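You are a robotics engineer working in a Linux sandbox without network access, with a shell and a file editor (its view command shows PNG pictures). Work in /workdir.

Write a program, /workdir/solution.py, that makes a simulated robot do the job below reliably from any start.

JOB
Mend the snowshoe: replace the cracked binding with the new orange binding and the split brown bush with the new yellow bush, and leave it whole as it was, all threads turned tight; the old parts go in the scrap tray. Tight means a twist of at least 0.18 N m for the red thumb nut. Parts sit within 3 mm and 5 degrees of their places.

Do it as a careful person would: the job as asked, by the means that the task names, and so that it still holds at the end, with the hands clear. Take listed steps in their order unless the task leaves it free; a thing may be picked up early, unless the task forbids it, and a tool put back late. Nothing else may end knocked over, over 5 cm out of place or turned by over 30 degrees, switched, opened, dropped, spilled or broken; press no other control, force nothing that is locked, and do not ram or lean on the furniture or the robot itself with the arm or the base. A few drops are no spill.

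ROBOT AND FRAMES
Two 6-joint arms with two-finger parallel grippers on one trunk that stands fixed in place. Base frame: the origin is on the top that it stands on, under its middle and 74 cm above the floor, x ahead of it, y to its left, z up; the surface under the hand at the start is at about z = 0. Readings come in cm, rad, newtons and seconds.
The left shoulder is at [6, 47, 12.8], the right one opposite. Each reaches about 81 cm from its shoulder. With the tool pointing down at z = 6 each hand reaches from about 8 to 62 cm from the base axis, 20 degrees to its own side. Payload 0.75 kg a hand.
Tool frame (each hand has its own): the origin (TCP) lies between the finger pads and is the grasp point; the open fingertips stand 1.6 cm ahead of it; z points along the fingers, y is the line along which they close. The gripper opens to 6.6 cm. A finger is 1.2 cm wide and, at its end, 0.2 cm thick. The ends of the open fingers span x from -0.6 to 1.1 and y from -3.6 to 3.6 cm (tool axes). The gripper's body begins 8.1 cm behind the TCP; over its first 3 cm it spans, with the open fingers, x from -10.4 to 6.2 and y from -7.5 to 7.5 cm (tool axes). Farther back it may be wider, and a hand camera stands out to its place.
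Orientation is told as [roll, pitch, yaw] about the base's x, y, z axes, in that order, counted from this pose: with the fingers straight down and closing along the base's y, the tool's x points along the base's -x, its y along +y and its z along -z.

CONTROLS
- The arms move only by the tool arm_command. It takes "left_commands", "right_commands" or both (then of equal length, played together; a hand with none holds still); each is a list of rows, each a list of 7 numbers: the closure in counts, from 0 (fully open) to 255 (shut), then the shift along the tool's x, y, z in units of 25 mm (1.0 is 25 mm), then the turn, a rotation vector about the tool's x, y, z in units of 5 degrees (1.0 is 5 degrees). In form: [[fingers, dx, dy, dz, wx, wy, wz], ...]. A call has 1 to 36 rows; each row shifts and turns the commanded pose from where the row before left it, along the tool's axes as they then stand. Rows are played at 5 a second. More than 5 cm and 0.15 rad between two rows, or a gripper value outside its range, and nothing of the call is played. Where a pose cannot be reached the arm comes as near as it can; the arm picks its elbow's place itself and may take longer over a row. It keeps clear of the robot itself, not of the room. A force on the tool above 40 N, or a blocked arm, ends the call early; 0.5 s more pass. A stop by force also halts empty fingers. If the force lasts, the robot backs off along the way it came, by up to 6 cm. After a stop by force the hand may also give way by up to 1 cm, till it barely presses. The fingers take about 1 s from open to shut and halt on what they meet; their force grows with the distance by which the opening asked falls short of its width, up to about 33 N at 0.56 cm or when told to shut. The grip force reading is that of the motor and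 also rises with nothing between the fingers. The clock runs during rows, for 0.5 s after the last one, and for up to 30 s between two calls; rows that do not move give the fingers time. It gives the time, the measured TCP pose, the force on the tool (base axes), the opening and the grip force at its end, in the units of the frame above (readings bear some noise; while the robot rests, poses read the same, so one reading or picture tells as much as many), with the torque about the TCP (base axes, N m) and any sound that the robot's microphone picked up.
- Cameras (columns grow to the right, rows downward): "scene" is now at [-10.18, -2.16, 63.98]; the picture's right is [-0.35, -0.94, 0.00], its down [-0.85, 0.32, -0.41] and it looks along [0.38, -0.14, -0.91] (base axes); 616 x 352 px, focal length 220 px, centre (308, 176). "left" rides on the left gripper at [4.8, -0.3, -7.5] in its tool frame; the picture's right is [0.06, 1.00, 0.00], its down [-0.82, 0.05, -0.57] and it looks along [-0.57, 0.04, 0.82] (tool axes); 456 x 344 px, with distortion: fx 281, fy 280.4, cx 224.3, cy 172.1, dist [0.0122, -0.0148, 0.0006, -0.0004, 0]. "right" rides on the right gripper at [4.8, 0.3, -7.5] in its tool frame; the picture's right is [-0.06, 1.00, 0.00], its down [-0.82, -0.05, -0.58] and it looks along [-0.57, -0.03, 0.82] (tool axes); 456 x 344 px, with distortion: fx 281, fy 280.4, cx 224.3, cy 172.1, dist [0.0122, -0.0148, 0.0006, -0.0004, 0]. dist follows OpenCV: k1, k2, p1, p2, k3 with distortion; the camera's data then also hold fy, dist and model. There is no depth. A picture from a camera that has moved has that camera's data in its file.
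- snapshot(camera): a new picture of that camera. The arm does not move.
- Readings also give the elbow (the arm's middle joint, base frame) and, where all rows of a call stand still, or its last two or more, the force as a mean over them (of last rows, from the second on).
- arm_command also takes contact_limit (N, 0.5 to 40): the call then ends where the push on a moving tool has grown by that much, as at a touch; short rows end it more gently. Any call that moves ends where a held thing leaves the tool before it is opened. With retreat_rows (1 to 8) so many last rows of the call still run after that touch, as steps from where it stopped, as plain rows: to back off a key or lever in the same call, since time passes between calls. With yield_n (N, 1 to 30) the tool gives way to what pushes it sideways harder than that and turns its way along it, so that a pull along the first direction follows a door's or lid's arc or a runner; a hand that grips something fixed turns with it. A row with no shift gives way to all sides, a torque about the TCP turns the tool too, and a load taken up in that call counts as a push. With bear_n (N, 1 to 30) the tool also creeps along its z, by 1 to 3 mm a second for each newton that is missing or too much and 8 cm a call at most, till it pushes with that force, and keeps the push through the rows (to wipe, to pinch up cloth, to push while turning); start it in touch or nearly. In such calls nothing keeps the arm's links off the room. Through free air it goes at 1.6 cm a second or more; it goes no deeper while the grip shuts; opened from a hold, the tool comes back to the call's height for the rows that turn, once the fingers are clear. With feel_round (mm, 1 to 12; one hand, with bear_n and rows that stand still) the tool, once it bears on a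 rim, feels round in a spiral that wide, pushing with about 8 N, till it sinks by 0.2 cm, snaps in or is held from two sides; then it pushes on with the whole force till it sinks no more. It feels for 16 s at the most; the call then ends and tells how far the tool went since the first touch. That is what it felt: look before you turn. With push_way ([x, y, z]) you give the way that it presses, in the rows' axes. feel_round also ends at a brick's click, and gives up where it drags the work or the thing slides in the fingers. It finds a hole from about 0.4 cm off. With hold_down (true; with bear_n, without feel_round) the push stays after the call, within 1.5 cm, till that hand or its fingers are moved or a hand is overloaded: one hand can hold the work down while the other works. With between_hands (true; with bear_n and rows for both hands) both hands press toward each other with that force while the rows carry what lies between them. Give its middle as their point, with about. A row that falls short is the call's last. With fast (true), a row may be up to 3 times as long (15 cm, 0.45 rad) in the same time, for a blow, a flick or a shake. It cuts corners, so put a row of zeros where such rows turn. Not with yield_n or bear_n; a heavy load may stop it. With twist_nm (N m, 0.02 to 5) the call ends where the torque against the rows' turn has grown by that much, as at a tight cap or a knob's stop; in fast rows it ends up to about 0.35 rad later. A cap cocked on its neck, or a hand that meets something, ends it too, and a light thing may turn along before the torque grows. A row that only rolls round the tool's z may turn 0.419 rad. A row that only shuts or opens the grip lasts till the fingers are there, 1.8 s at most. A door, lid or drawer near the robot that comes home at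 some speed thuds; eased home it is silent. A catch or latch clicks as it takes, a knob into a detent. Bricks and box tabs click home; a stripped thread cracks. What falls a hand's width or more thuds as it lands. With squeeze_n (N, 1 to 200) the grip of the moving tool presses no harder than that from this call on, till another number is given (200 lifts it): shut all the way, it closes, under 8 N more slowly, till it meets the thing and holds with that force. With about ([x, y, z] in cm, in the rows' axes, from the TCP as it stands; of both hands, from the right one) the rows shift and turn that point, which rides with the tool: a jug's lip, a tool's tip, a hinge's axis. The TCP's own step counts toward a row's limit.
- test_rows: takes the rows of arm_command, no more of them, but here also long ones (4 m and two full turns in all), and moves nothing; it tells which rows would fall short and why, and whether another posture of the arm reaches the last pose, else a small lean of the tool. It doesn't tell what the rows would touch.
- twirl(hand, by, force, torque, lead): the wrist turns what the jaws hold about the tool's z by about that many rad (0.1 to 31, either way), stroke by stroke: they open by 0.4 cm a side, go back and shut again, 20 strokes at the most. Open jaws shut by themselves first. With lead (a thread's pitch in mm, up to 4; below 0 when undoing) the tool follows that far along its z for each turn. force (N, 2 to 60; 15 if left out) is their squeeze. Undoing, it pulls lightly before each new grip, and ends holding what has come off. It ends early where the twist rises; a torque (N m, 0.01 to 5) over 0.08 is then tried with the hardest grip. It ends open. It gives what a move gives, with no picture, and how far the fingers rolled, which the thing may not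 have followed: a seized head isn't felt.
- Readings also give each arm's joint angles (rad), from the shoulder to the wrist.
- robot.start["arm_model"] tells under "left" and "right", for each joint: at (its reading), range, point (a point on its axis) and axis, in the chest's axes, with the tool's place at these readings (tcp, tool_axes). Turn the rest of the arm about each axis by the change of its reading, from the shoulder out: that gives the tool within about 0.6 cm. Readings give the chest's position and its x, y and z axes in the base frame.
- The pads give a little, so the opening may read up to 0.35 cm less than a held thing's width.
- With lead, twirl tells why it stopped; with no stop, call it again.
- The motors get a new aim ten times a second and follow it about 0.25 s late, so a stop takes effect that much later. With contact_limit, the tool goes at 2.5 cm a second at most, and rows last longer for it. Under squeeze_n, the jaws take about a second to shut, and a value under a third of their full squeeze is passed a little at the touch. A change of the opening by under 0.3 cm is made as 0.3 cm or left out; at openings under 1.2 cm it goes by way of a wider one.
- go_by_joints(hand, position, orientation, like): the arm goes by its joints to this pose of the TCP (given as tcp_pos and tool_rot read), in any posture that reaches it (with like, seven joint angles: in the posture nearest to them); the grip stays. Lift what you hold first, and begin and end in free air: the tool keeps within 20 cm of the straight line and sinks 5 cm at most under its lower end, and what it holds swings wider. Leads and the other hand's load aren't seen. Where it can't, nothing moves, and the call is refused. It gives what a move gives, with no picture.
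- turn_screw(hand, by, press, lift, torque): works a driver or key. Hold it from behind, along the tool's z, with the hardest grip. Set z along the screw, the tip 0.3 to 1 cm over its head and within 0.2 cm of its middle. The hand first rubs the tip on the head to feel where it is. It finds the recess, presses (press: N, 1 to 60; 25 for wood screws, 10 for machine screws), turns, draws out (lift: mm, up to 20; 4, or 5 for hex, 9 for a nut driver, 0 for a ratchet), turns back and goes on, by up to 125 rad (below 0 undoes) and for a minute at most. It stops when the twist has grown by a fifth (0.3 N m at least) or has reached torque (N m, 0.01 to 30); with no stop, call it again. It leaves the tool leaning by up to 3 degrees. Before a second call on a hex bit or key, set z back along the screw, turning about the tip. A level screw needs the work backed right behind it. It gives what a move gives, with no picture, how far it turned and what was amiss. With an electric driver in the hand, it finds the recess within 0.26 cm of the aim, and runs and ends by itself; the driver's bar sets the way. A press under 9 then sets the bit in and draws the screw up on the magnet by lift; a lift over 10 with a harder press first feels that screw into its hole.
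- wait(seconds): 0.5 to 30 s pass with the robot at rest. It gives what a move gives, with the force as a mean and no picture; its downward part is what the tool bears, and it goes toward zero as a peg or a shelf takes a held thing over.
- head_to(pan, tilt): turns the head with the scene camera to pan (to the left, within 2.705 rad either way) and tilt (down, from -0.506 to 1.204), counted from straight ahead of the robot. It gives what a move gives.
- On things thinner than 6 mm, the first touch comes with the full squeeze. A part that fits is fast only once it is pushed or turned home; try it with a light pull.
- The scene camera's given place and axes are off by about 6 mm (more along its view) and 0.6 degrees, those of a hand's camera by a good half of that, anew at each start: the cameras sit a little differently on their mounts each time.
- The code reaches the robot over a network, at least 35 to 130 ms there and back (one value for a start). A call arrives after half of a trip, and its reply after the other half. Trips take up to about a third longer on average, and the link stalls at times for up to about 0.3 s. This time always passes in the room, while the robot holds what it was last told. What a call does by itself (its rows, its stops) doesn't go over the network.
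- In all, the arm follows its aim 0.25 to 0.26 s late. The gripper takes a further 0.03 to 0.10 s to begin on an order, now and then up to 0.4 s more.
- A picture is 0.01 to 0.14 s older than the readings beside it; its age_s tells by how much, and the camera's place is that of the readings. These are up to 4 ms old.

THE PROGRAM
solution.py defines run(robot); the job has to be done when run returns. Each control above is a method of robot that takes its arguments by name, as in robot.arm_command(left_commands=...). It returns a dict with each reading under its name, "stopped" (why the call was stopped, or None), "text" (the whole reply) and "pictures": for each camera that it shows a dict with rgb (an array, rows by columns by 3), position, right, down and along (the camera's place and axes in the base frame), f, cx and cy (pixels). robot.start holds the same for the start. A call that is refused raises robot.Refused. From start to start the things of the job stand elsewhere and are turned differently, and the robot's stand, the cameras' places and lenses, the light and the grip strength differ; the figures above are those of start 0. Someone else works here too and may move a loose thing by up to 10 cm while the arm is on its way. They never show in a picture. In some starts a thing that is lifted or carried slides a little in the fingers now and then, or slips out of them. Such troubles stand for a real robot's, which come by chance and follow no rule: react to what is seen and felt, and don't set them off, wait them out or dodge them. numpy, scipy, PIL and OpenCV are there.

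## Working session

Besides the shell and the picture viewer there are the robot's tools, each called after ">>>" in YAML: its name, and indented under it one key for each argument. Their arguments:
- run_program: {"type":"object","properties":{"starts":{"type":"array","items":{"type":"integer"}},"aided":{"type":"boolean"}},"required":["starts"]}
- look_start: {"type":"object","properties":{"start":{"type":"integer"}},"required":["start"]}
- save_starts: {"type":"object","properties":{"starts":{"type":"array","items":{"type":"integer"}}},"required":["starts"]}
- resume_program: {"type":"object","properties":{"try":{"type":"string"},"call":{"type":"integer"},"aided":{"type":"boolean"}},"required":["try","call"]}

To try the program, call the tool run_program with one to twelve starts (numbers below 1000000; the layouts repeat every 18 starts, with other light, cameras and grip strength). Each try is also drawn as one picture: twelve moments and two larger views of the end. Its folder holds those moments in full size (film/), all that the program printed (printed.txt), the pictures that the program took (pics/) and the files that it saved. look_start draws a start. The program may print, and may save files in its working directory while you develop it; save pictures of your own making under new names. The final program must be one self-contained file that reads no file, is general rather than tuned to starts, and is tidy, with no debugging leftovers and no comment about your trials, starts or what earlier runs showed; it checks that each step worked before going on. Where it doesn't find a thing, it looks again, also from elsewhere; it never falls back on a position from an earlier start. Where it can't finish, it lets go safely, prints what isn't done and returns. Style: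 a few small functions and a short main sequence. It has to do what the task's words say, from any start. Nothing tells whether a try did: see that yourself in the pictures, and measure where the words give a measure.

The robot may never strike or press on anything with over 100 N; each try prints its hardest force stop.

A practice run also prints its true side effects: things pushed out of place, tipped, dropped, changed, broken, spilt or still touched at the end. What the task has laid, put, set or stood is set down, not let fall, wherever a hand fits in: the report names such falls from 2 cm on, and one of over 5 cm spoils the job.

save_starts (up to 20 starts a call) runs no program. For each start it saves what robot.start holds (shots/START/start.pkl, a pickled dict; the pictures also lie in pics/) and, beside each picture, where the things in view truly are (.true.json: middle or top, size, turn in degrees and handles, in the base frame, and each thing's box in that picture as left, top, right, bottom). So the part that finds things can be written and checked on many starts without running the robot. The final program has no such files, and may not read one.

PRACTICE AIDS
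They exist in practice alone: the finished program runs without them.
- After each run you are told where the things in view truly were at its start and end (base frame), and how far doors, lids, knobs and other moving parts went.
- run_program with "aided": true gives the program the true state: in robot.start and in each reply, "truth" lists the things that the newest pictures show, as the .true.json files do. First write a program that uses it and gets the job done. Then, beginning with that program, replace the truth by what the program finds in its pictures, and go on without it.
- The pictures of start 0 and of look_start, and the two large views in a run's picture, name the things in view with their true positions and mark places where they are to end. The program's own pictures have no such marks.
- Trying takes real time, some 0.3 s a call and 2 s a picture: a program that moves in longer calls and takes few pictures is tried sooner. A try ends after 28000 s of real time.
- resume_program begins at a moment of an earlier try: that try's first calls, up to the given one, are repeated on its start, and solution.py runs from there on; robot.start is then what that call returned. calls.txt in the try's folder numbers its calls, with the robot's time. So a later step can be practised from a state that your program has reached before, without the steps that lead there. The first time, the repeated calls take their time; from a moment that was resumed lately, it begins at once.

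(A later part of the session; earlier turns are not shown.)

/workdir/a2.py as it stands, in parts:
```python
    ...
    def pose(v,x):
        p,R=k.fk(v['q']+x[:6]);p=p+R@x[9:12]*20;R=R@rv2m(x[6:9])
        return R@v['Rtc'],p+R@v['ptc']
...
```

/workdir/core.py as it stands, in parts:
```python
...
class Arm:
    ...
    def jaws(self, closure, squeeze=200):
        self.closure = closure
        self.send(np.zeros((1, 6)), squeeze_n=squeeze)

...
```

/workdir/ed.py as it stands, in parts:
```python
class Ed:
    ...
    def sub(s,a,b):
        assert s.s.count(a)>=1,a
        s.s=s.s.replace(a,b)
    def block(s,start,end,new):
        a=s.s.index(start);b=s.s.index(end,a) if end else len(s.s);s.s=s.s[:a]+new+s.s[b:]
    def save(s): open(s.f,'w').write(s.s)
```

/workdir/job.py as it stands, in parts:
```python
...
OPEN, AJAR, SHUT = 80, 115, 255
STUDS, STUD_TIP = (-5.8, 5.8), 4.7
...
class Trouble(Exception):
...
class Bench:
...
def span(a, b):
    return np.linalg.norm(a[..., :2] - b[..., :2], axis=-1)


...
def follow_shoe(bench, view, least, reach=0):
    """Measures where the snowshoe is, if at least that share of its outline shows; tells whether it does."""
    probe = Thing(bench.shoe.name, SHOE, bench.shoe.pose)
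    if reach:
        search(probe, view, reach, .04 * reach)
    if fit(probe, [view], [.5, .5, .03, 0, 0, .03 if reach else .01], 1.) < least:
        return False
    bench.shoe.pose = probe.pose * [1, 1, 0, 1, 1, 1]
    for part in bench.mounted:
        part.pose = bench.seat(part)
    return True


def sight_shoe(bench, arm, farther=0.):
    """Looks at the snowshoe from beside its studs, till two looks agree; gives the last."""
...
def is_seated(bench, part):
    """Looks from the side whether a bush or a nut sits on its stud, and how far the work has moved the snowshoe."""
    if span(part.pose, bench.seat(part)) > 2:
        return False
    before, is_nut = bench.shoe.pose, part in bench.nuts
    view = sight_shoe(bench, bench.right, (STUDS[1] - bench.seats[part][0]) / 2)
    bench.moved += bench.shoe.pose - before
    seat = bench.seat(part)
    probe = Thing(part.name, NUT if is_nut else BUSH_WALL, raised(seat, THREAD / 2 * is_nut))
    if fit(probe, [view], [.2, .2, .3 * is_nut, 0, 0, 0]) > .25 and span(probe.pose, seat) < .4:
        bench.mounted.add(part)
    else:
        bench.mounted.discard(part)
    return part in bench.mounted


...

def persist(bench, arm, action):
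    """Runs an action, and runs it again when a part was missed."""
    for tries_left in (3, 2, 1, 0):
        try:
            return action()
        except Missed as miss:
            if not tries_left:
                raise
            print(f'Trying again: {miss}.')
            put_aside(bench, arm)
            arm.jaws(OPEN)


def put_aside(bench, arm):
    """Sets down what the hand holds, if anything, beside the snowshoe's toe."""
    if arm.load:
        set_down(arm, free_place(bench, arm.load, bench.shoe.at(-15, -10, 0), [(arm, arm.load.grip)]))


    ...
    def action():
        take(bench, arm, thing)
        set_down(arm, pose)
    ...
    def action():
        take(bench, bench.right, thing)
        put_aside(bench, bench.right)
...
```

```bash
cd /workdir && cat core.py && cat dev.py
```

```text
import numpy as np
from scipy.spatial.transform import Rotation as Rot

DOWN = np.diag([-1., 1, -1])
LINK_TO_TOOL = np.array([[0., 0, 1], [0, 1, 0], [-1, 0, 0]])
UP = np.array([0., 0, 1])
STRETCHED = .3              # the least bend of an elbow


def turn(vector):
    return Rot.from_rotvec(vector).as_matrix()


def turn_of(matrix):
    return Rot.from_matrix(matrix).as_rotvec()


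def facing(yaw, pitch=0.):
    return turn(UP * yaw) @ turn([0, pitch, 0]) @ DOWN


def placed(pose):
    """Axes and origin of poses [x, y, z, tilt about x, tilt about y, yaw]."""
    return turn(pose[..., 3:] * [1, 1, 0]) @ turn(pose[..., 3:] * UP), pose[..., :3]


def pose_of(rot, origin):
    tilt = np.cross(UP, rot[:, 2])
    tilt *= np.arccos(np.clip(rot[2, 2], -1, 1)) / (np.linalg.norm(tilt) + 1e-9)
    return np.r_[origin, tilt + UP * turn_of(turn(-tilt) @ rot)]


class Arm:
    def __init__(self, robot, side):
        self.robot, self.side = robot, side
        model = robot.start['arm_model'][side]
        chain = np.array([model['point'][i] for i in (1, 3, 5)] + [model['tcp']])
        self.shoulder = chain[0] + np.round(robot.start['chest position'], 1)
        self.links = np.linalg.norm(np.diff(chain, axis=0), axis=1)
        self.offset, self.mount = np.zeros(6), np.zeros(6)
        self.closure, self.load, self.grasp, self.other = 0, None, None, None
        self.read(robot.start)
        self.aim = self.ik(self.fk(self.q)[0] + .45 * UP, DOWN)

    def fk(self, q):
        upper = Rot.from_euler('ZY', q[..., :2]).as_matrix()
        fore = upper @ turn(q[..., 2:3] * [0, 1, 0])
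        hand = fore @ Rot.from_euler('XYX', q[..., 3:]).as_matrix()
        pos = self.shoulder + sum(l * r[..., 0] for l, r in zip(self.links, (upper, fore, hand)))
        return pos, hand @ LINK_TO_TOOL

    def ik(self, pos, rot):
        a, b, c = self.links
        x, y, z = pos - c * rot[:, 2] - self.shoulder
        bend = np.arccos(np.clip((x * x + y * y + z * z - a * a - b * b) / (2 * a * b), -1, 1))
        lift = -np.arctan2(z, np.hypot(x, y)) - np.arctan2(b * np.sin(bend), a + b * np.cos(bend))
        fore = Rot.from_euler('ZY', [np.arctan2(y, x), lift + bend]).as_matrix()
        wrist = Rot.from_matrix(fore.T @ rot @ LINK_TO_TOOL.T).as_euler('XYX')
        return np.r_[np.arctan2(y, x), lift, bend, wrist]

    def read(self, reply):
        self.reply = reply
        rot = Rot.from_euler('xyz', reply[self.side + '_tool_rot']).as_matrix() @ DOWN
        self.q = self.ik(np.array(reply[self.side + '_tcp_pos']), rot)
        self.gap = reply[self.side + '_finger_gap']

    @property
    def pose(self):
        return self.fk(self.q + self.offset)

    def joints(self, pos, rot):
        """Readings that put the tool at a pose; beyond its reach the tool leans outward."""
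        pos = np.array(pos, float)
        across = np.cross(pos - self.shoulder, UP)
        for lean in np.arange(0, .8, .004):
            q = self.ik(pos, turn(across * lean / np.linalg.norm(across)) @ rot) - self.offset
            if min(q[2], q[2] + self.offset[2]) > STRETCHED:
                break
        q[5] = (q[5] + np.pi) % (2 * np.pi) - np.pi
        return q

    def lead(self, q, way):
        """How far the command has to run ahead of joints that go a way, against their friction and their load."""
        fore = self.links[1] * np.cos(q[1] + q[2]) / 40
        whole = fore + self.links[0] * np.cos(q[1]) / 40
        return (way * np.array([2, 17 * whole, 11 * fore, 2.5, 4, 3]) - [0, 15 * whole, 3 * fore, 0, 0, 0]) / 1000

    def send(self, rows, **options):
        for i in range(0, len(rows), 36):
            batch = [[self.closure, *map(float, row)] for row in rows[i:i + 36]]
            reply = self.robot.arm_command(**{self.side + '_commands': batch}, **options)
            stopped = reply['stopped'] or 'now the measured' in reply['text']
            self.read(reply)
            self.other.read(reply)
            if stopped:
                self.other.aim = self.other.q.copy()
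            if stopped or self.side + ' hand out of reach' in reply['text']:
                self.aim = self.q.copy()
                return False
        return True

    def play(self, aims, rest=1, **options):
        pos, rot = self.fk(np.array([self.aim, *aims]))
        back = rot[:-1].transpose(0, 2, 1)
        shifts = np.einsum('nij,nj->ni', back, np.diff(pos, axis=0)) / 2.5
        turns = np.degrees(turn_of(back @ rot[1:])) / 5
        self.aim = aims[-1].copy()
        return self.send([*np.round(np.c_[shifts, turns], 7), *np.zeros((rest, 6))], **options)

    def line(self, goal, step):
        ends = self.fk(np.array([self.q, goal]) + self.offset)[0] - self.shoulder
        polar = np.c_[np.hypot(*ends.T[:2]), np.arctan2(ends[:, 1], ends[:, 0]), ends[:, 2]]
        length = np.linalg.norm(np.diff(polar, axis=0) * [1, polar[:, 0].max(), 1])
        d = goal - self.q
        swing = abs(d[5] - d[0]) + abs(d[3]) + abs(d[1] + d[2] + d[4])
        path = [self.q]
        for f in np.linspace(0, 1, int(max(length / step, swing / .125)) + 2)[1:]:
            r, angle, z = polar[0] + f * (polar[1] - polar[0])
            pos = self.shoulder + [r * np.cos(angle), r * np.sin(angle), z]
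            path.append(self.joints(pos, self.fk(self.q + f * d + self.offset)[1]))

    def follow(self, path, rest=2, free=True, **options):
        """Leads the joints along a path. In free air, where they end also tells where the command truly stands."""
        way, aims = np.zeros(6), []
        moving = np.ptp(path, axis=0) > 5e-4
        for before, after in zip(path, path[1:]):
            way = np.where(moving & (abs(after - before) > 5e-5), np.sign(after - before), way)
            aims += [np.where(way, q + self.lead(q, way), self.aim) for q in ([after] if aims else [before, after])]
        done = self.play(aims, rest, **options)
        if done and free:
            self.aim += .6 * abs(way) * (self.q - path[-1])
        return done

    def move(self, pos, rot, step=3., **options):
        """In a stretched arm the joints' friction reads as a force that stops it, so it goes on while it gains ground."""
        while True:
            to_go = np.linalg.norm(self.pose[0] - pos)
            done = self.follow(self.line(self.joints(pos, rot), step), **options)
            if done or self.q[2] > 2 * STRETCHED or np.linalg.norm(self.pose[0] - pos) > to_go - .2:
                return done

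    def settle(self, pos, rot, step=.4, **options):
        """Moves to a pose, and again where it lands a little off it."""
        for _ in range(3):
            self.move(pos, rot, step, **options)
            if self.is_at(pos) or self.pose[0][2] > pos[2] + .8:
                break

    def is_at(self, pos):
        return np.linalg.norm((self.pose[0] - pos) / [.12, .12, .25]) < 1

    def press(self, depth):
        """Aims under what the hand rests on; it pushes with some 20 N for each cm."""
        pos, rot = self.pose
        self.move(pos - depth * UP, rot, .4, free=False, rest=0)

    def relax(self):
        """Takes the strain off the joints, so that the hand neither presses nor creeps."""
        self.play([self.q + self.lead(self.q, 0)], 0)

    def roll(self, to, pace=.41, rest=1, **options):
        n = int(abs(to - self.aim[5]) / pace) + 1
        return self.play(np.linspace(self.aim, np.r_[self.aim[:5], to], n + 1)[1:], rest, **options)

    def jaws(self, closure, squeeze=200):
        self.closure = closure
        self.send(np.zeros((1, 6)), squeeze_n=squeeze)

    def hold(self, thing):
        (pos, rot), (axes, origin) = self.pose, placed(thing.pose)
        self.load, self.grasp = thing, (rot.T @ axes, (origin - pos) @ rot)

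    def load_pose(self):
        pos, rot = self.pose
        return pose_of(rot @ self.grasp[0], pos + rot @ self.grasp[1])

    def hand_for(self, pose):
        """The hand's pose that brings the held thing to a pose."""
        axes, origin = placed(pose)
        rot = axes @ self.grasp[0].T
        return origin - rot @ self.grasp[1], rot
"""Dev harness: runs job steps with a log file, checkpoints and truth comparisons."""
import collections, pickle, traceback, functools, copy
import job, vision, core
from job import *
np.set_printoptions(precision=2, suppress=True, linewidth=250)
class Log:
    def __init__(s, robot, n=0):
        s.r=robot; s.start=robot.start; s.Refused=robot.Refused; s.n=n; s.t=robot.start['time_s']; s.log=[]; s.truth=[]; s.f=open('log.txt','w'); s.depth=0; s.views=[]
    def say(s,*a): print(f'{s.n:4d} {s.t:6.1f}','  '*s.depth,*a,file=s.f,flush=True)
    def __getattr__(s,n):
        if n.startswith('__'): raise AttributeError(n)
        def f(**k):
            r=getattr(s.r,n)(**k); s.n+=1; s.t=r.get('time_s',s.t)
            if 'truth' in r: tr=r['truth']; s.truth=[t for t in (tr if isinstance(tr,list) else tr['things']) if 'centre' in t]
            s.log.append((s.n,n,k,{a:b for a,b in r.items() if a!='pictures'}))
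            for l in r['text'].split('\n'):
                if n!='snapshot' and l and not l.startswith(('time_s','left_','right_','chest','head','left joints allow','right joints allow','stops so far')): s.say('!!',l[:200])
            return r
        return f
NAMES={'snowshoe':('blue snowshoe',4.6,None),'orange binding':('orange binding',3.5,2.7),'cracked binding':('cracked binding',3.5,2.7),'scrap tray':('scrap tray',0,None),'nut':('red thumb nut',0,.75),'new bush':('yellow bush',0,.6),'sound bush':('yellow bush',0,.6),'split bush':('brown bush',0,.6)}
def true_pose(R,thing):
    n,off,h=NAMES[thing.name];c=[t for t in R.truth if n in t['name']]
    if not c: return None
    t=min(c,key=lambda t:span(np.array(t['centre']),thing.pose));y=np.radians(t['yaw']+90)
    return np.r_[np.array(t['centre'][:2])-off*np.array([-np.sin(y),np.cos(y)]),0 if h is None else t['centre'][2]-h,np.radians(t.get('tilt',0)),0,y]
def hand(a):
    p,r=a.pose;x=a.reply
    return f"{a.side[0]} {p} tilt{np.round(np.degrees(r[:2,2]),1)} q5={a.q[5]:.2f} e={np.round(1000*(a.aim-a.q)).astype(int)} Fz={x[a.side+'_contact_force'][2]} Tz={x[a.side+'_ft_torque'][2]} gap={a.gap}"
def instrument(R,bench):
    def wrap(mod,name,after=None,enter=True):
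        f=getattr(mod,name)
        @functools.wraps(f)
        def g(*a,**k):
            if enter: R.say(name,*[x.name if isinstance(x,Thing) else x.side if isinstance(x,Arm) else np.round(x,2) for x in a if isinstance(x,(Thing,Arm,np.ndarray))]);R.depth+=1
            try: out=f(*a,**k)
            except Exception as e:
                if enter: R.say('raised',repr(e))
                raise
            finally: R.depth-=enter
            if after: after(out,*a,**k)
            return out
        setattr(mod,name,g)
    def fitted(out,t,views,*a,**k):
        p=true_pose(R,t);v=views[0];v.arm and R.views.append((R.n,v.arm.side,v.q,v.arm.gap,v.arm.offset.copy(),v.arm.mount.copy(),t.name,t.pose.copy(),out,bench.shoe.pose.copy(),R.truth))
        R.say(f'fit {t.name} {out:.2f}',t.pose[:3],np.round(np.degrees(t.pose[3:]),1),'' if p is None else f'err {np.round(10*(t.pose-p)[:3],1)} truetilt {np.degrees(p[3]):.0f}')
    for n in 'survey find sight_shoe calibrate grasp set_down slip_on scrap mount pin_shoe drag_shoe unscrew screw_on is_seated fasten park put_aside'.split(): wrap(job,n)
    wrap(job,'fit',fitted,False);wrap(job,'fit_either_way',lambda out,t,v,*a:fitted(out,t,[v]),False)
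    wrap(job,'search',lambda out,t,v,reach,sw: (reach>1 or out<.3) and R.say(f'search {t.name} r{reach} {out:.2f}',t.pose[[0,1,5]]),False)
    wrap(job,'adjust',lambda out,*a: R.say(f'adjust {out:.2f}',bench.shoe.pose[[0,1,5]]),False)
    wrap(Arm,'move',lambda out,a,p,*x,**k: R.say('mv',hand(a),'miss',np.round(10*(a.pose[0]-p),1)),False)
    wrap(Arm,'roll',lambda out,a,*x,**k: R.say('roll',hand(a)),False)
    wrap(Arm,'jaws',lambda out,a,c,*x,**k: c==255 and R.say('shut',hand(a)),False)
def state(b):
    i=b.things.index
    return copy.deepcopy(dict(arms=[{k:(i(v) if k=='load' and v else v) for k,v in a.__dict__.items() if k not in('robot','other')} for a in b.arms],poses=[t.pose for t in b.things],seats={i(t):s for t,s in b.seats.items()},mounted=[i(t) for t in b.mounted],dragged=b.moved))
def restore(b,s):
    for a,d in zip(b.arms,s['arms']): a.__dict__.update(d)
    for t,p in zip(b.things,s['poses']): t.pose=p
    b.seats={b.things[i]:x for i,x in s['seats'].items()};b.mounted={b.things[i] for i in s['mounted']};b.moved=s.get('dragged',np.zeros(6))
def injector(R,mode,seed):
    """Practice only: lets each part go once on its way from its seat and once on its way back."""
    rng=np.random.default_rng(seed);done=set();send=Arm.send
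    def faulty(a,rows,**o):
        t=a.load;rows=np.array(rows)
        if t and a.closure==255:
            lift=rows[:,2].sum()<-1.2 and np.linalg.norm(rows[:,:2].sum(0))<1;carry=np.linalg.norm(rows[:,:2].sum(0))>3
            key=(id(t),R.step)
            if key not in done and (lift if mode=='lift' else carry) and rng.random()<(1 if mode=='lift' else .5):
                done.add(key);k=int(rng.integers(4,7)) if mode=='lift' else int(rng.uniform(.2,1)*len(rows))
                R.say('INJECT',t.name,k,len(rows));slack=int(255*(1-(a.gap+.75)/6.6))
                batch=[[slack if k<=i<k+3 else 255,*map(float,r)] for i,r in enumerate([*rows[:30],*np.zeros((5,6))])]
                reply=R.arm_command(**{a.side+'_commands':batch})
                for x in(a,a.other):
                    x.read(reply)
                    if reply['stopped'] or len(rows)>30: x.aim=x.q.copy()
                tr=[x for x in R.truth if NAMES[t.name][0] in x['name']];R.say('LANDED',*[(x['centre'],x.get('tilt')) for x in tr])
                return False
        return send(a,rows,**o)
    Arm.send=faulty
def go(robot,first=0,last=99,source=None,extra=None,inject=None,prepare=None):
    n=0
    if source:
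        n,s,model=pickle.load(open(f'/workdir/runs/{source}/ck{first}.pkl','rb'));robot.start.setdefault('arm_model',model)
    R=Log(robot,n);b=Bench(R)
    if source: restore(b,s)
    for h in b.heights.values(): h+=[3.72]*(first>1)
    if prepare:
        for a in b.arms: a.read(robot.start)
        prepare(b,R)
    instrument(R,b);marks=[]
    if inject=='trust':
        seated=job.is_seated
        def lenient(bench,part):
            was=part in bench.mounted
            if not seated(bench,part) and was and part not in bench.nuts: R.say('DOUBT',part.name);print('doubt',part.name,R.n);bench.mounted.add(part)
            return part in bench.mounted
        job.is_seated=lenient;inject=None
    if inject=='miss':
        seen=collections.Counter();grip=job.grip_nut;when=int(100*abs(robot.start['left_tcp_pos'][0]))%7+2
        def faulty(arm,nut):
            seen[id(nut),R.step]+=1
            if seen[id(nut),R.step]==when: raise Missed('pretended')
            grip(arm,nut)
        job.grip_nut=faulty
    elif inject: injector(R,inject,int(100*abs(robot.start['left_tcp_pos'][0])))
    try:
        for k,step in list(enumerate(job.STEPS))[first:last]:
            pickle.dump((R.n,state(b),robot.start['arm_model']),open(f'ck{k}.pkl','wb'));R.say('=====',k,step.__name__);marks.append(f'{k}@{R.n}')
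            R.step=k;step(b)
        if extra: extra(b,R)
        print('done',R.n,R.t,*marks)
    except Exception as e:
        print('FAILED',R.n,R.t,repr(e),*marks);R.say(traceback.format_exc())
    try:
        if last==99: clear_hands(b)
    finally: pickle.dump((R.log,R.views),open('log.pkl','wb'))
```

```bash
cd /workdir && cat vision.py && cat devtools.py && cat ed.py lg.sh stub.sh audit.py && ls runs | tail -30
```

```text
import cv2
from core import *

# ---------------------------------------------------------------- shapes
# A shape is a list of (silhouette, colour). A silhouette takes the eye's place and gives
# outline points with their directions, the thing lying to the left. Lengths are in cm.


def mirrored(half):
    """Closes the right half of an outline."""
    half = np.array(half, float)
    return np.r_[half, half[::-1] * np.r_[-1, np.ones(half.shape[1] - 1)]]


def circle(radius, n=31):
    angles = np.arange(n) * 2 * np.pi / n
    return radius * np.c_[np.cos(angles), np.sin(angles)]


def spread(corners, gap, margin=0., closed=True):
    """Points along a polygon's sides, each with the direction of its side."""
    points, ways = [], []
    for a, b in zip(corners, np.roll(corners, -1, axis=0) if closed else corners[1:]):
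        length = np.linalg.norm(b - a)
        n = max(round((length - 2 * margin) / gap), 1)
        along = margin + (np.arange(n) + .5) / n * (length - 2 * margin)
        points += [a + (b - a) * s / length for s in along]
        ways += [(b - a) / length] * n
    return np.array(points), np.array(ways)


def prism(corners, low, high, gap=.4, margin=0., closed=True):
    """An upright prism: the foot of the walls that face the eye, the rim of the others."""
    points, ways = spread(np.array(corners, float), gap, margin, closed)

    def silhouette(eye):
        to_eye = eye[:2] - points
        faces_eye = to_eye[:, 0] * ways[:, 1] > to_eye[:, 1] * ways[:, 0]
        return np.c_[points, np.where(faces_eye, low, high)], np.c_[ways, 0 * faces_eye]
    return silhouette


def tube(corners, radius):
    points, ways = spread(corners, .5, .8)
    points, ways = np.r_[points, points], np.r_[ways, -ways]

    def silhouette(eye):
        out = np.cross(ways, eye - points)
        return points + radius * out / np.linalg.norm(out, axis=1, keepdims=True), ways
    return silhouette


def ledge(a, b, low, high):
    return prism([a, b], low, high, .25, closed=False)


def ring(radius, low, high, bore, colour):
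    return [(prism(circle(radius), low, high), colour), (prism(circle(bore, 14)[::-1], high, high), 'light')]


FINGER = np.array([[-1.574, 1.782, 2], [-.884, .022, -1.671], [.072, -.044, -1.52], [1.266, .272, 2]])
SHOE = [(tube(mirrored([[1.79, -16.82, 4.28], [5.2, -14.01, 2.67], [7.79, -8.56, .85], [8.81, -1.49, .81],
                        [8.59, 10.47, .8], [5.8, 21.47, .77], [2.2, 25.97, .77]]), .742), 'blue'),
        *[(ledge([x, 3.98], [x + 4, 3.98], .91, 1.24), 'grey') for x in (-7.4, 3.4)],
        *[(ledge([x, -8.55], [x - 3.2, -8.55], .64, 1.3), 'grey') for x in (-3.4, 6.6)]]
SOLE = prism(mirrored([[1.3, -6.5], [2.79, -4.9], [2.89, -1.38], [7.11, -1.38], [7.11, 1.38], [2.9, 1.38], [2.76, 11.5], [1.3, 13.5]]),
             0, .5, .3, .2)
HEEL_CUP = prism(mirrored([[2.72, 10.6], [2.38, 12.73], [.93, 13.56]]), 3.48, 3.48, .35, .25, closed=False)
BUCKLE = prism(mirrored([[1.08, 4.36], [1.08, 6.04]]), 5.15, 5.42, .2, .2)
TRAY = [(prism(mirrored([[12.5, -9.5], [13.5, -8.5], [13.5, 8.5], [12.5, 9.5]]), 0, 3.5, 1.), 'grey')]
NUT = ring(1.27, .37, 1.5, .31, 'red')
BUSH_WALL = [(prism(circle(1.1, 60)[19:42], 0, 0, closed=False), 'shaded yellow')]

# ---------------------------------------------------------------- seeing

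WOOD = np.array([1, .78, .48])


def balanced(rgb):
    """Takes the colour cast out of a picture, going by the wood in it."""
    pixels = rgb[::4, ::4].reshape(-1, 3)
    pixels = pixels[(pixels[:, 0] > 70) & (pixels[:, 0] < 250)]
    hues = pixels / pixels[:, :1]
    hues = hues[(abs(hues - WOOD) < [1, .15, .22]).all(1)]
    return rgb * np.float32(WOOD / np.median(hues, axis=0)) if len(hues) > 200 else rgb


def tint(rgb, colour):
    """How strongly pixels have the colour; a thing stands out from its ground by 1 or more."""
    light = rgb.max(-1) + 10
    r, g, b = np.moveaxis(rgb, -1, 0) / light
    shade, glare = np.log(265 / light), np.clip((rgb[..., 0] - 240) / 10, 0, 1)
    return np.maximum(0, {'blue': lambda: (b - r - .05) / .2,
                          'red': lambda: (r - 2 * g + b - .1) / .2,
                          'yellow': lambda: (2 * g - r - b - .1) / .15,
                          'shaded yellow': lambda: (g - b - .25) / .15,
                          'orange': lambda: (2 * r - 3 * g + b - .05 - 15 / light) / .2 + 1.2 * glare,
                          'brown': lambda: shade / .3 * (r - b > .2) * (g - b < .42) * (r - g < .45),
                          'grey': lambda: (.72 - abs(r - b + .07)) / .15,
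                          'pale grey': lambda: (.72 - abs(r - b + .07)) / .15 + (2 - shade) / .5,
                          'light': lambda: (2 - shade) / .25,
                          'wood': lambda: (r - b - .08) / .12}[colour]())


class Thing:
    """grip is where the TCP goes to hold it, width the opening of the jaws then, squeeze what it bears without squashing."""

    def __init__(self, name, shape, pose=(0, 0, 0, 0, 0, 0), grip=(0, 0, 2), width=0., squeeze=200):
        self.name, self.shape, self.pose = name, shape, np.array(pose, float)
        self.grip, self.width, self.squeeze = np.array(grip, float), width, squeeze
        self.plan = shape[0][0](UP * 1e3)[0][:, :2]
        self.round = np.ptp(self.plan) < 3

    def at(self, *point):
        rot, origin = placed(self.pose)
        return origin + rot @ point

    def middle(self):
        return self.at(*self.plan.mean(0), 0)

    def outlines(self, view):
        rot, origin = placed(self.pose)
        eye = (view.frame()[1] - origin) @ rot
        return [(*silhouette(eye), colour) for silhouette, colour in self.shape]


class View:
    """A picture. A hand's camera is placed by the arm's present calibration."""

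    def __init__(self, picture, arm=None):
        self.picture, self.arm = picture, arm
        self.rgb = balanced(cv2.GaussianBlur(picture['rgb'].astype(np.float32), (0, 0), .6))
        self.axes = Rot.from_matrix(np.transpose([picture[k] for k in ('right', 'down', 'along')])).as_matrix()
        self.eye = np.array(picture['position'], float)
        self.free = np.pad(np.ones(np.subtract(self.rgb.shape[:2], 8), np.float32), 4)
        if arm:
            self.q = arm.q.copy()
            pos, rot = arm.fk(self.q)
            self.axes, self.eye = rot.T @ self.axes, (self.eye - pos) @ rot
            self.mask_fingers()

    def mask_fingers(self):
        pos, rot = self.arm.pose
        for side in (1, -1):
            corners = self.project((FINGER + [0, self.arm.gap / 2, 0]) * [1, side, 1], pose_of(rot @ DOWN, pos))
            corners[[0, 3]] += 20 * (corners[[0, 3]] - corners[[1, 2]])
            cv2.fillPoly(self.free, [np.int32(corners)], 0)
            cv2.polylines(self.free, [np.int32(corners)], False, 0, 5)

    def frame(self):
        if not self.arm:
            return self.axes, self.eye
        pos, rot = self.arm.fk(self.q + self.arm.offset)
        return rot @ turn(self.arm.mount[3:]) @ self.axes, pos + rot @ (self.eye + self.arm.mount[:3])

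    def project(self, points, pose):
        """Pixels of points that are given in the frame of a pose, or of each of many poses."""
        (axes, eye), (rot, origin), lens = self.frame(), placed(pose), self.picture
        seen = points @ (rot.swapaxes(-1, -2) @ axes) + ((origin - eye) @ axes)[..., None, :]
        x, y = (np.clip(seen[..., i] / np.maximum(seen[..., 2], 1), -1.6, 1.6) for i in (0, 1))
        k1, k2, p1, p2, _ = lens.get('dist', np.zeros(5))
        r2 = x * x + y * y
        bend = 1 + r2 * (k1 + r2 * k2) + 2 * (p1 * y + p2 * x)
        return np.stack([(x * bend + p2 * r2) * lens['f'] + lens['cx'],
                         (y * bend + p1 * r2) * lens.get('fy', lens['f']) + lens['cy']], -1)

    def normals(self, points, ways, pose):
        """Pixels of outline points, the outward direction at each, and the pixels to a cm there."""
        pixels = self.project(points, pose)
        along = (self.project(points + .02 * ways, pose) - pixels) / .02
        scale = np.linalg.norm(along, axis=-1, keepdims=True) + 1e-6
        return pixels, along[..., ::-1] * [-1, 1] / scale, scale


def sample(image, pixels):
    return cv2.remap(image, pixels.astype(np.float32), None, cv2.INTER_LINEAR)


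def search(thing, view, reach, swing):
    """Moves the thing, by up to reach and swing, to where its colour stands out along most of its outline."""
    points, ways, colour = thing.outlines(view)[0]
    points, ways = (part[::len(part) // 70 + 1] for part in (points, ways))
    mine = tint(view.rgb, colour)
    inside, outside = mine * view.free, mine + 9 * (1 - view.free)
    rng = np.random.default_rng(0)
    span = np.array([reach, reach, 0, 0, 0, swing])
    poses = thing.pose + span * rng.uniform(-1, 1, (int(np.clip(reach ** 2 * (20 + 40 * swing), 600, 20000)), 6))
    for step in (1.5, .8, .4, .2, .1):
        pixels, out, scale = view.normals(points, ways, poses)
        lead = sample(inside, pixels - .45 * scale * out) - sample(outside, pixels + .6 * scale * out)
        score = np.clip(lead, 0, 1).mean(1)
        best = poses[np.argsort(-score)[:30]]
        jitter = np.minimum(span, step * np.array([1, 1, 0, 0, 0, .12])) * rng.normal(size=(600, 6))
        poses = np.r_[best, np.repeat(best, 20, axis=0) + jitter]
    thing.pose = best[0]
    return score.max()


def trace(view, pose, points, ways, colour, reach):
    """For each outline point: whether an edge of the colour lies within reach pixels, where, and its normal."""
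    pixels, out, _ = view.normals(points, ways, pose)
    steps = np.arange(-reach - 3, reach + 3.1, .5)
    lines = pixels[:, None] + out[:, None] * steps[:, None]
    rgb, free = sample(view.rgb, lines), sample(view.free, lines)[:, 6:-6]
    mine = tint(rgb, colour)
    fits = np.clip(np.minimum(mine[:, :-12] - mine[:, 12:], 3 * (mine[:, 4:-8] - mine[:, 8:-4])), 0, 1) * free
    if colour in ('blue', 'grey'):
        fits *= tint(rgb[:, 12:], 'wood') > 1
    slope = np.linalg.norm(rgb[:, 7:-5] - rgb[:, 5:-7], axis=2)
    rows, best = np.arange(len(points)), (fits * slope)[:, 1:-1].argmax(1) + 1
    before, peak, after = (slope[rows, best + i] for i in (-1, 0, 1))
    good = (fits[rows, best] > .5) & (peak >= np.maximum(before, after)) & (peak > 6)
    shift = steps[best + 6] + .25 * (after - before) / np.maximum(2 * peak - before - after, 1e-3)
    return good, pixels + out * shift[:, None], out


def edges(thing, view, reach):
    """The thing's outline points that have an edge near them, those edges, and their normals."""
    parts = [(part[0], *trace(view, thing.pose, *part, reach)) for part in thing.outlines(view)]
    points, good, pixels, out = map(np.concatenate, zip(*parts))
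    return points[good], pixels[good], out[good]


def misfit(view, found, pose):
    points, pixels, out = found
    return ((view.project(points, pose) - pixels) * out).sum(1)


def solve(misses, x, scatter, rounds):
    """Least squares that discounts misses beyond scatter and keeps x near zero."""
    for _ in range(rounds):
        miss = misses(x)
        slope = np.array([misses(x + nudge) - miss for nudge in 1e-3 * np.eye(len(x))]) / 1e-3
        weighted = slope / (scatter ** 2 + miss ** 2)
        x = x - np.linalg.solve(weighted @ slope.T + np.eye(len(x)), weighted @ miss + x)
    return x, abs(misses(x))


def fit(thing, views, slack, off=.7):
    """Refines a pose that is up to off cm wrong, each part by about its slack; gives the share of outline that matches."""
    start, slack, x = thing.pose.copy(), np.array(slack, float), np.zeros(6)
    widest = off * views[0].picture['f'] / np.linalg.norm(views[0].frame()[1] - start[:3])
    for reach in [*np.geomspace(max(widest, 3), 2, 5).round(), 2]:
        found = [edges(thing, view, reach) for view in views]
        x, misses = solve(lambda x: np.concatenate([misfit(view, part, start + slack * x) for view, part in zip(views, found)]),
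                          x, .3 * reach, 3)
        thing.pose = start + slack * x
    return (misses < 1.2).sum() / sum(len(part[0]) for view in views for part in thing.outlines(view))


def fit_either_way(thing, view, slack):
    """Fits a long thing as it lies and end for end, and keeps the better."""
    tries = []
    for thing.pose in (thing.pose, thing.pose - [0, 0, 0, 0, 0, np.copysign(np.pi, thing.pose[5])]):
        tries.append((fit(thing, [view], slack), thing.pose))
    share, thing.pose = max(tries, key=lambda one: one[0])
    return share


def clutter(tray, view):
    """How many square cm of the tray's floor are covered by something darker or browner."""
    pixels = view.project(np.mgrid[-10:10:.25, -7:7:.25, 0:1].T[0], tray.pose)
    blue = sample(view.rgb[..., 2], pixels)[sample(view.free, pixels) == 1]
    return (blue < .6 * np.median(blue)).sum() / 16


def adjust(arms, shoe, start, seen):
    """Finds the joint offsets, the cameras' seats and the snowshoe's place that explain all the edges seen."""
    def misses(x):
        for arm, part in zip(arms, (x[:12], x[12:24])):
            arm.offset, arm.mount = .04 * part[:6], [.4, .4, .4, .006, .006, 0] * part[6:]
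        shoe.pose = start + [1.5, 1.5, 0, 0, 0, .03] * x[24:]
        return np.concatenate([misfit(*part, shoe.pose) for part in seen])
    x = np.zeros(30)
    for scatter in (30, 8, 2, 1):
        x, miss = solve(misses, x, scatter, 2)
    return np.median(miss)
import pickle,glob,os,numpy as np,cv2
np.set_printoptions(precision=2,suppress=True,linewidth=220)
class Log:
    def __init__(s,robot,n=0):
        s.r=robot;s.start=robot.start;s.Refused=robot.Refused;s.log=[('start',{},robot.start)];s.n=n;s.t=robot.start['time_s']
    def __getattr__(s,n):
        if n.startswith('__'):raise AttributeError(n)
        def f(**k):
            r=getattr(s.r,n)(**k);s.n+=1;s.log.append((n,k,r));s.t=r.get('time_s',s.t)
            for l in r['text'].split('\n'):
                if n!='snapshot' and not l.startswith(('time_s','left_','right_','chest','head','left joints allow','right joints allow')):print(f'      |{s.n} {l}')
            return r
        return f
    def __reduce__(s): return (int,(s.n,))
    def save(s): pickle.dump(s.log,open('log.pkl','wb'))
def things(tr): return tr if isinstance(tr,list) else tr['things']
def show(a,tag,p=None):
    t,R=a.pose;r=a.reply;h=a.side
    print(f"{tag} #{a.robot.n} t={r['time_s']} p={t} tilt={np.round(np.degrees(R[:2,2]),1)} q5={a.q[5]:.2f} e={np.round(1000*(a.aim-a.q))} Fz={r[h+'_contact_force'][2]} Tz={r[h+'_ft_torque'][2]} gap={a.gap} ff={r[h+'_finger_force']}", '' if p is None else f'err={np.round(10*(t-p),1)}')
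def truth(a,*names,cam=None):
    r=a.robot.snapshot(camera=cam or a.side);out=[t for t in things(r['truth']) if 'centre' in t]
    out=[t for t in out if any(n in t['name'] for n in names)]
    print('      T',a.robot.n,'; '.join(f"{t['name']} {t['centre']} {t['yaw']:.0f} {t['tilt']}" for t in out))
    return out
def checkpoint(robot,name,state):
    pickle.dump((robot.n,state),open(f'ck_{name}.pkl','wb'));print('== checkpoint',name,robot.n,robot.t)
def restore(run,name):
    return pickle.load(open(f'/workdir/runs/{run}/ck_{name}.pkl','rb'))
class Ed:
    def __init__(s,f): s.f=f; s.s=open(f).read()
    def sub(s,a,b):
        assert s.s.count(a)>=1,a
        s.s=s.s.replace(a,b)
    def block(s,start,end,new):
        a=s.s.index(start);b=s.s.index(end,a) if end else len(s.s);s.s=s.s[:a]+new+s.s[b:]
    def save(s): open(s.f,'w').write(s.s)
#!/bin/bash
# lg.sh run from to [filter-out regex] : compact log between call numbers
awk -v a=$2 -v b=$3 '$1>=a && $1<=b' runs/$1/log.txt | grep -v "stops so far" | grep -Ev "${4:-zzzz}" | sed -E 's/^ *([0-9]+) +[0-9.]+ /\1/; s/  +/ /g; s/\[ /[/g; s/ \]/]/g; s/ truetilt 0//' | cut -c1-${5:-150}
#!/bin/bash
# stub.sh "args for dev.go"
printf "import sys; sys.path.insert(0,'/workdir')\nimport dev\ndef run(robot): dev.go(robot$1)\n" > /workdir/solution.py
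"""last known truth of every part, against its place on the shoe"""
import glob,pickle,sys,numpy as np
for pre in sys.argv[1:]:
  good=[]
  for f in sorted(glob.glob(f'runs/{pre}*/log.pkl')):
    try: log=pickle.load(open(f,'rb'))[0]
    except Exception: continue
    P={};first=None;hard=0
    for n,c,k,r in log:
        if 'passed its limit at' in r['text'] and c!='snapshot': hard=max(hard,float(r['text'].split('passed its limit at ')[1].split()[0]))
        tr=r.get('truth');tr=tr if isinstance(tr,list) or tr is None else tr['things']
        s=[t for t in tr or [] if 'blue snowshoe' in t['name']]
        if not s: continue
        first=first or s[0];lasts=s[0]
        y=np.radians(s[0]['yaw']+90);A=np.array([[np.cos(y),np.sin(y),0],[-np.sin(y),np.cos(y),0],[0,0,1]])
        for t in tr:
            if 'centre' in t:
                p=A@(np.array(t['centre'])-np.array(s[0]['centre'])*[1,1,0])+[0,4.6,0]
                P[t['name']+('' if 'nut' not in t['name'] else '+-'[int(p[0]<0)])]=(p,n)
    want={'orange binding':(0,3.5,4.7),'yellow bush':(5.8,0,3.1),'new yellow bush':(-5.8,0,3.1),'red thumb nut+':(5.8,0,4.4),'red thumb nut-':(-5.8,0,4.4)}
    bad=[f"{k}{(P[k][0]-w).round(1)}@{P[k][1]}" if k in P else k+'?' for k,w in want.items() if k not in P or np.linalg.norm((P[k][0]-w)/[.3,.3,.11])>1 or P[k][1]<n-8]
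    d=np.linalg.norm(np.subtract(first['centre'],lasts['centre']))
    if d>3 or abs(first['yaw']-lasts['yaw'])>10: bad.append(f"shoe {d:.1f} cm {lasts['yaw']-first['yaw']} deg")
    if hard>60: bad.append(f'{hard} N')
    name=f.split('/')[1]
    print(name,*bad) if bad else good.append(name.replace('_start',':'))
  print(len(good),'good:',*good)
037_start227
037_start228
037_start229
037_start230
037_start231
038_start222
039_start222
040_start222
041_start232
041_start234
041_start235
041_start236
041_start238
041_start239
041_start240
041_start242
042_start222
043_start114
043_start222
043_start226
043_start230
043_start243
043_start244
043_start245
043_start247
043_start249
043_start251
043_start253
043_start255
044_start222
```

```bash
cd /workdir && for f in core vision job; do cp $f.py ${f}_v6.py; done && cat > /tmp/e.py <<'EOF'
import sys; sys.path.insert(0,'/workdir')
from ed import Ed
e=Ed('job.py')
e.sub('''    bench.shoe.pose = probe.pose * [1, 1, 0, 1, 1, 1]
    for part in bench.mounted:''','''    probe.pose[2] = 0
    if span(probe.pose, bench.shoe.pose) < 3:       # a larger shift is someone else's doing
        bench.moved += probe.pose - bench.shoe.pose
    bench.shoe.pose = probe.pose
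    for part in bench.mounted:''')
e.sub('''    """Looks from the side whether a bush or a nut sits on its stud, and how far the work has moved the snowshoe."""
    if span(part.pose, bench.seat(part)) > 2:
        return False
    before, is_nut = bench.shoe.pose, part in bench.nuts
    view = sight_shoe(bench, bench.right, (STUDS[1] - bench.seats[part][0]) / 2)
    bench.moved += bench.shoe.pose - before
    seat = bench.seat(part)
''','''    """Looks from the side whether a bush or a nut sits on its stud."""
    if span(part.pose, bench.seat(part)) > 2:
        return False
    view = sight_shoe(bench, bench.right, (STUDS[1] - bench.seats[part][0]) / 2)
    seat, is_nut = bench.seat(part), part in bench.nuts
''')
e.block('def persist(','def put_aside(','''def persist(bench, arm, action):
    """Runs an action, and runs it again when a part was missed."""
    for tries_left in reversed(range(6)):
        try:
            return action()
        except Missed as miss:
            if not tries_left:
                raise Trouble(miss) from miss
            print(f'Trying again: {miss}.')
        with contextlib.suppress(Missed):
            put_aside(bench, arm)
        if not arm.load:
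            arm.jaws(OPEN)


''')
e.save()
EOF
python3 /tmp/e.py && grep -n "put_aside\|arm.load" job.py | head -50; ./lg.sh 044_start222 690 740 "^ *[0-9]+ +[0-9.]+ +(search|fit snowshoe)" 170 | head -70
```

```text
75:    height = max(HOVER, 7.5 + (arm.load.grip[2] if arm.load else 0))
78:        clear = here[2] > height - 1 or arm.move(at(here, height), axes, .7 if arm.load else 1.5)
91:    thing = arm.load
93:        thing.pose = arm.load_pose()
95:            thing.pose[2:5], arm.load = 0, None
309:    thing, view = arm.load, look(arm)
318:    arm.load = None
324:    thing = arm.load
340:    thing = arm.load
373:            put_aside(bench, arm)
374:        if not arm.load:
378:def put_aside(bench, arm):
380:    if arm.load:
381:        set_down(arm, free_place(bench, arm.load, bench.shoe.at(-15, -10, 0), [(arm, arm.load.grip)]))
402:        put_aside(bench, bench.right)
471:        shoe.pose = arm.load_pose() * [1, 1, 0, 0, 0, 1]
656:        for action in (lambda: put_aside(bench, arm), lambda: arm.jaws(OPEN), lambda: withdraw(arm)):
690 mv r [28.5 -20.56 13.12] tilt[0.1 0.3] q5=0.87 e=[1 -26 5 -1 -3 3] Fz=2.4 Tz=0.04 gap=6.57 miss [-0.8 0.9 1.2]
691 grasp right new bush
691 find right new bush
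692 mv r [26.65 -25.47 14.97] tilt[0.3 -0.2] q5=-0.00 e=[-4 -25 7 0 5 -7] Fz=0.5 Tz=0.01 gap=6.57 miss [0.3 1.4 -0.3]
693 fit new bush 0.78 [30.1 -20.73 2.4] [0. 0. 0.5] err [8. 2.7 -1.]
694 mv r [30.43 -20.83 10.87] tilt[-0.3 -0.1] q5=0.79 e=[4 1 -10 1 -4 4] Fz=-1.4 Tz=0.04 gap=6.57 miss [0.3 -1.1 -1.3]
696 mv r [30.4 -20.71 5.92] tilt[0.1 0.1] q5=0.80 e=[2 2 5 -3 -4 3] Fz=6.1 Tz=-0.01 gap=4.56 miss [-0. 0.1 0.2]
697 fit new bush 0.87 [30. -20.77 2.41] [0. 0. 0.5] err [7. 2.3 -0.9]
698 mv r [30.25 -20.71 4.45] tilt[0.1 0.1] q5=0.80 e=[1 3 4 -2 -3 1] Fz=6.4 Tz=-0.03 gap=4.56 miss [-0.5 0.6 0.4]
700 shut r [30.31 -20.78 4.41] tilt[0.2 -0.1] q5=0.81 e=[0 -15 -2 5 -1 -7] Fz=-0.4 Tz=-0.13 gap=2.17
700 slip_on right
701 !! stopped in row 5 (right hand): the held thing left the tool; the commanded pose is now the measured one
701 mv r [30.19 -20.7 6.63] tilt[0.1 0.2] q5=0.80 e=[0 0 0 0 0 0] Fz=-1.1 Tz=-0.03 gap=0.0 miss [-1.2 0.8 -43.7]
701 raised Missed('the new bush slipped out')
701 put_aside right
702 pin_shoe
702 sight_shoe right
703 mv r [30.1 -20.8 11.11] tilt[0.4 0.5] q5=0.80 e=[0 -25 -13 0 6 2] Fz=-9.9 Tz=-0.03 gap=4.56 miss [-0.9 -1. 1.1]
704 mv r [28.69 -20.83 13.22] tilt[0.2 0.1] q5=0.86 e=[4 -25 -10 -1 3 4] Fz=-10.1 Tz=0.1 gap=4.56 miss [1.2 -1.9 2.2]
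707 mv r [27.08 -20.5 13.14] tilt[0.2 0.2] q5=0.95 e=[1 -26 6 2 -4 2] Fz=2.0 Tz=0.07 gap=6.6 miss [-0.5 1.1 1.4]
708 grasp right new bush
708 find right new bush
709 mv r [25.2 -25.79 15.01] tilt[-0.1 0.1] q5=-0.02 e=[-2 -24 7 -1 4 -2] Fz=1.5 Tz=-0.01 gap=6.6 miss [0.4 0.9 0.1]
710 fit new bush 0.76 [28.58 -20.8 2.46] [0. 0. 0.9] err [7.8 2. -0.4]
711 mv r [28.86 -20.93 10.89] tilt[-0.1 -0.2] q5=0.82 e=[2 2 -11 -2 -4 3] Fz=-1.5 Tz=0.01 gap=6.6 miss [-0.2 -1.3 -1.1]
713 mv r [28.9 -20.6 5.94] tilt[0.1 0.3] q5=0.82 e=[-3 1 6 2 -1 -4] Fz=8.0 Tz=-0.05 gap=4.5 miss [0.2 2. -0.2]
714 fit new bush 0.84 [28.5 -20.78 2.44] [0. 0. 0.9] err [7. 2.2 -0.6]
715 mv r [28.81 -20.74 4.59] tilt[-0.1 0.2] q5=0.82 e=[-1 3 6 -4 -5 1] Fz=7.5 Tz=0.0 gap=4.5 miss [0.2 0.3 1.5]
717 shut r [28.86 -20.84 4.6] tilt[0.1 -0.2] q5=0.83 e=[-1 -13 -1 8 -4 -10] Fz=-1.2 Tz=0.03 gap=1.83
717 slip_on right
718 !! stopped in row 1 (right hand): the held thing left the tool; the commanded pose is now the measured one
718 mv r [28.87 -20.74 4.61] tilt[0.1 0.] q5=0.82 e=[0 0 0 0 0 0] Fz=-0.5 Tz=0.01 gap=0.31 miss [0.1 1. -63.9]
718 raised Missed('the new bush slipped out')
718 put_aside right
719 pin_shoe
719 sight_shoe right
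720 mv r [28.79 -20.72 11.34] tilt[0.3 0.5] q5=0.82 e=[-1 -23 -10 -3 4 5] Fz=-10.7 Tz=0.06 gap=4.53 miss [-0.6 0.2 3.4]
721 mv r [27.2 -20.45 13.18] tilt[-0.1 0.] q5=0.94 e=[2 -28 -5 -3 1 6] Fz=-10.2 Tz=0.04 gap=4.53 miss [1.1 1.4 1.8]
724 mv r [25.23 -20.53 13.06] tilt[0.3 0.1] q5=1.04 e=[1 -25 5 -1 -3 1] Fz=2.5 Tz=-0.02 gap=6.6 miss [-0.2 0.4 0.6]
725 grasp right new bush
725 find right new bush
726 mv r [23.76 -25.92 14.88] tilt[-0.2 0.1] q5=-0.01 e=[-4 -22 4 1 5 -6] Fz=-0.3 Tz=-0.06 gap=6.6 miss [-2. 0.7 -1.2]
727 fit new bush 0.76 [26.71 -20.82 2.4] [0. 0. 1.2] err [8.1 1.8 -1.]
728 mv r [26.97 -21.03 10.97] tilt[0.2 -0.1] q5=0.86 e=[2 4 -13 -1 -3 2] Fz=-1.2 Tz=-0.01 gap=6.6 miss [-0.4 -2.2 -0.3]
730 mv r [27.07 -20.85 5.96] tilt[0.1 0.] q5=0.86 e=[3 2 5 3 -4 -2] Fz=6.4 Tz=-0.01 gap=4.5 miss [0.6 -0.4 0.6]
731 fit new bush 0.87 [26.6 -20.86 2.44] [0. 0. 1.2] err [7. 1.4 -0.6]
732 mv r [26.99 -20.72 4.6] tilt[0.2 0.5] q5=0.86 e=[2 3 5 1 -2 2] Fz=7.3 Tz=0.02 gap=4.5 miss [0.9 1.3 1.5]
733 mv r [26.86 -20.99 4.35] tilt[-0.4 -0.6] q5=0.86 e=[2 0 6 -2 0 -3] Fz=2.6 Tz=-0.07 gap=4.5 miss [-0.4 -1.4 -0.9]
734 mv r [26.87 -20.87 4.47] tilt[-0.1 -0.] q5=0.86 e=[2 -26 5 2 -5 4] Fz=-2.1 Tz=0.05 gap=4.5 miss [-0.3 -0.2 0.2]
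736 shut r [26.95 -20.77 4.47] tilt[-0.1 0.4] q5=0.85 e=[2 -13 -1 -5 5 8] Fz=-3.8 Tz=-0.04 gap=2.2
736 slip_on right
737 !! stopped in row 3 (right hand): the held thing left the tool; the commanded pose is now the measured one
737 mv r [26.93 -20.64 5.51] tilt[-0. 0.4] q5=0.85 e=[0 0 0 0 0 0] Fz=-1.0 Tz=-0.02 gap=0.53 miss [-0.2 1.2 -54.9]
737 raised Missed('the new bush slipped out')
737 raised Missed('the new bush slipped out')
737 put_aside right
738 is_seated new bush
738 sight_shoe right
739 mv r [26.99 -20.47 11.18] tilt[0.2 1.] q5=0.85 e=[0 -25 -9 -2 6 1] Fz=-9.3 Tz=-0.04 gap=4.53 miss [1. 1.5 1.8]
740 mv r [19.31 -20.02 13.34] tilt[0.2 0.2] q5=1.21 e=[0 -20 6 -2 1 0] Fz=0.0 Tz=0.04 gap=4.53 miss [-1.8 -0.2 3.4]
```

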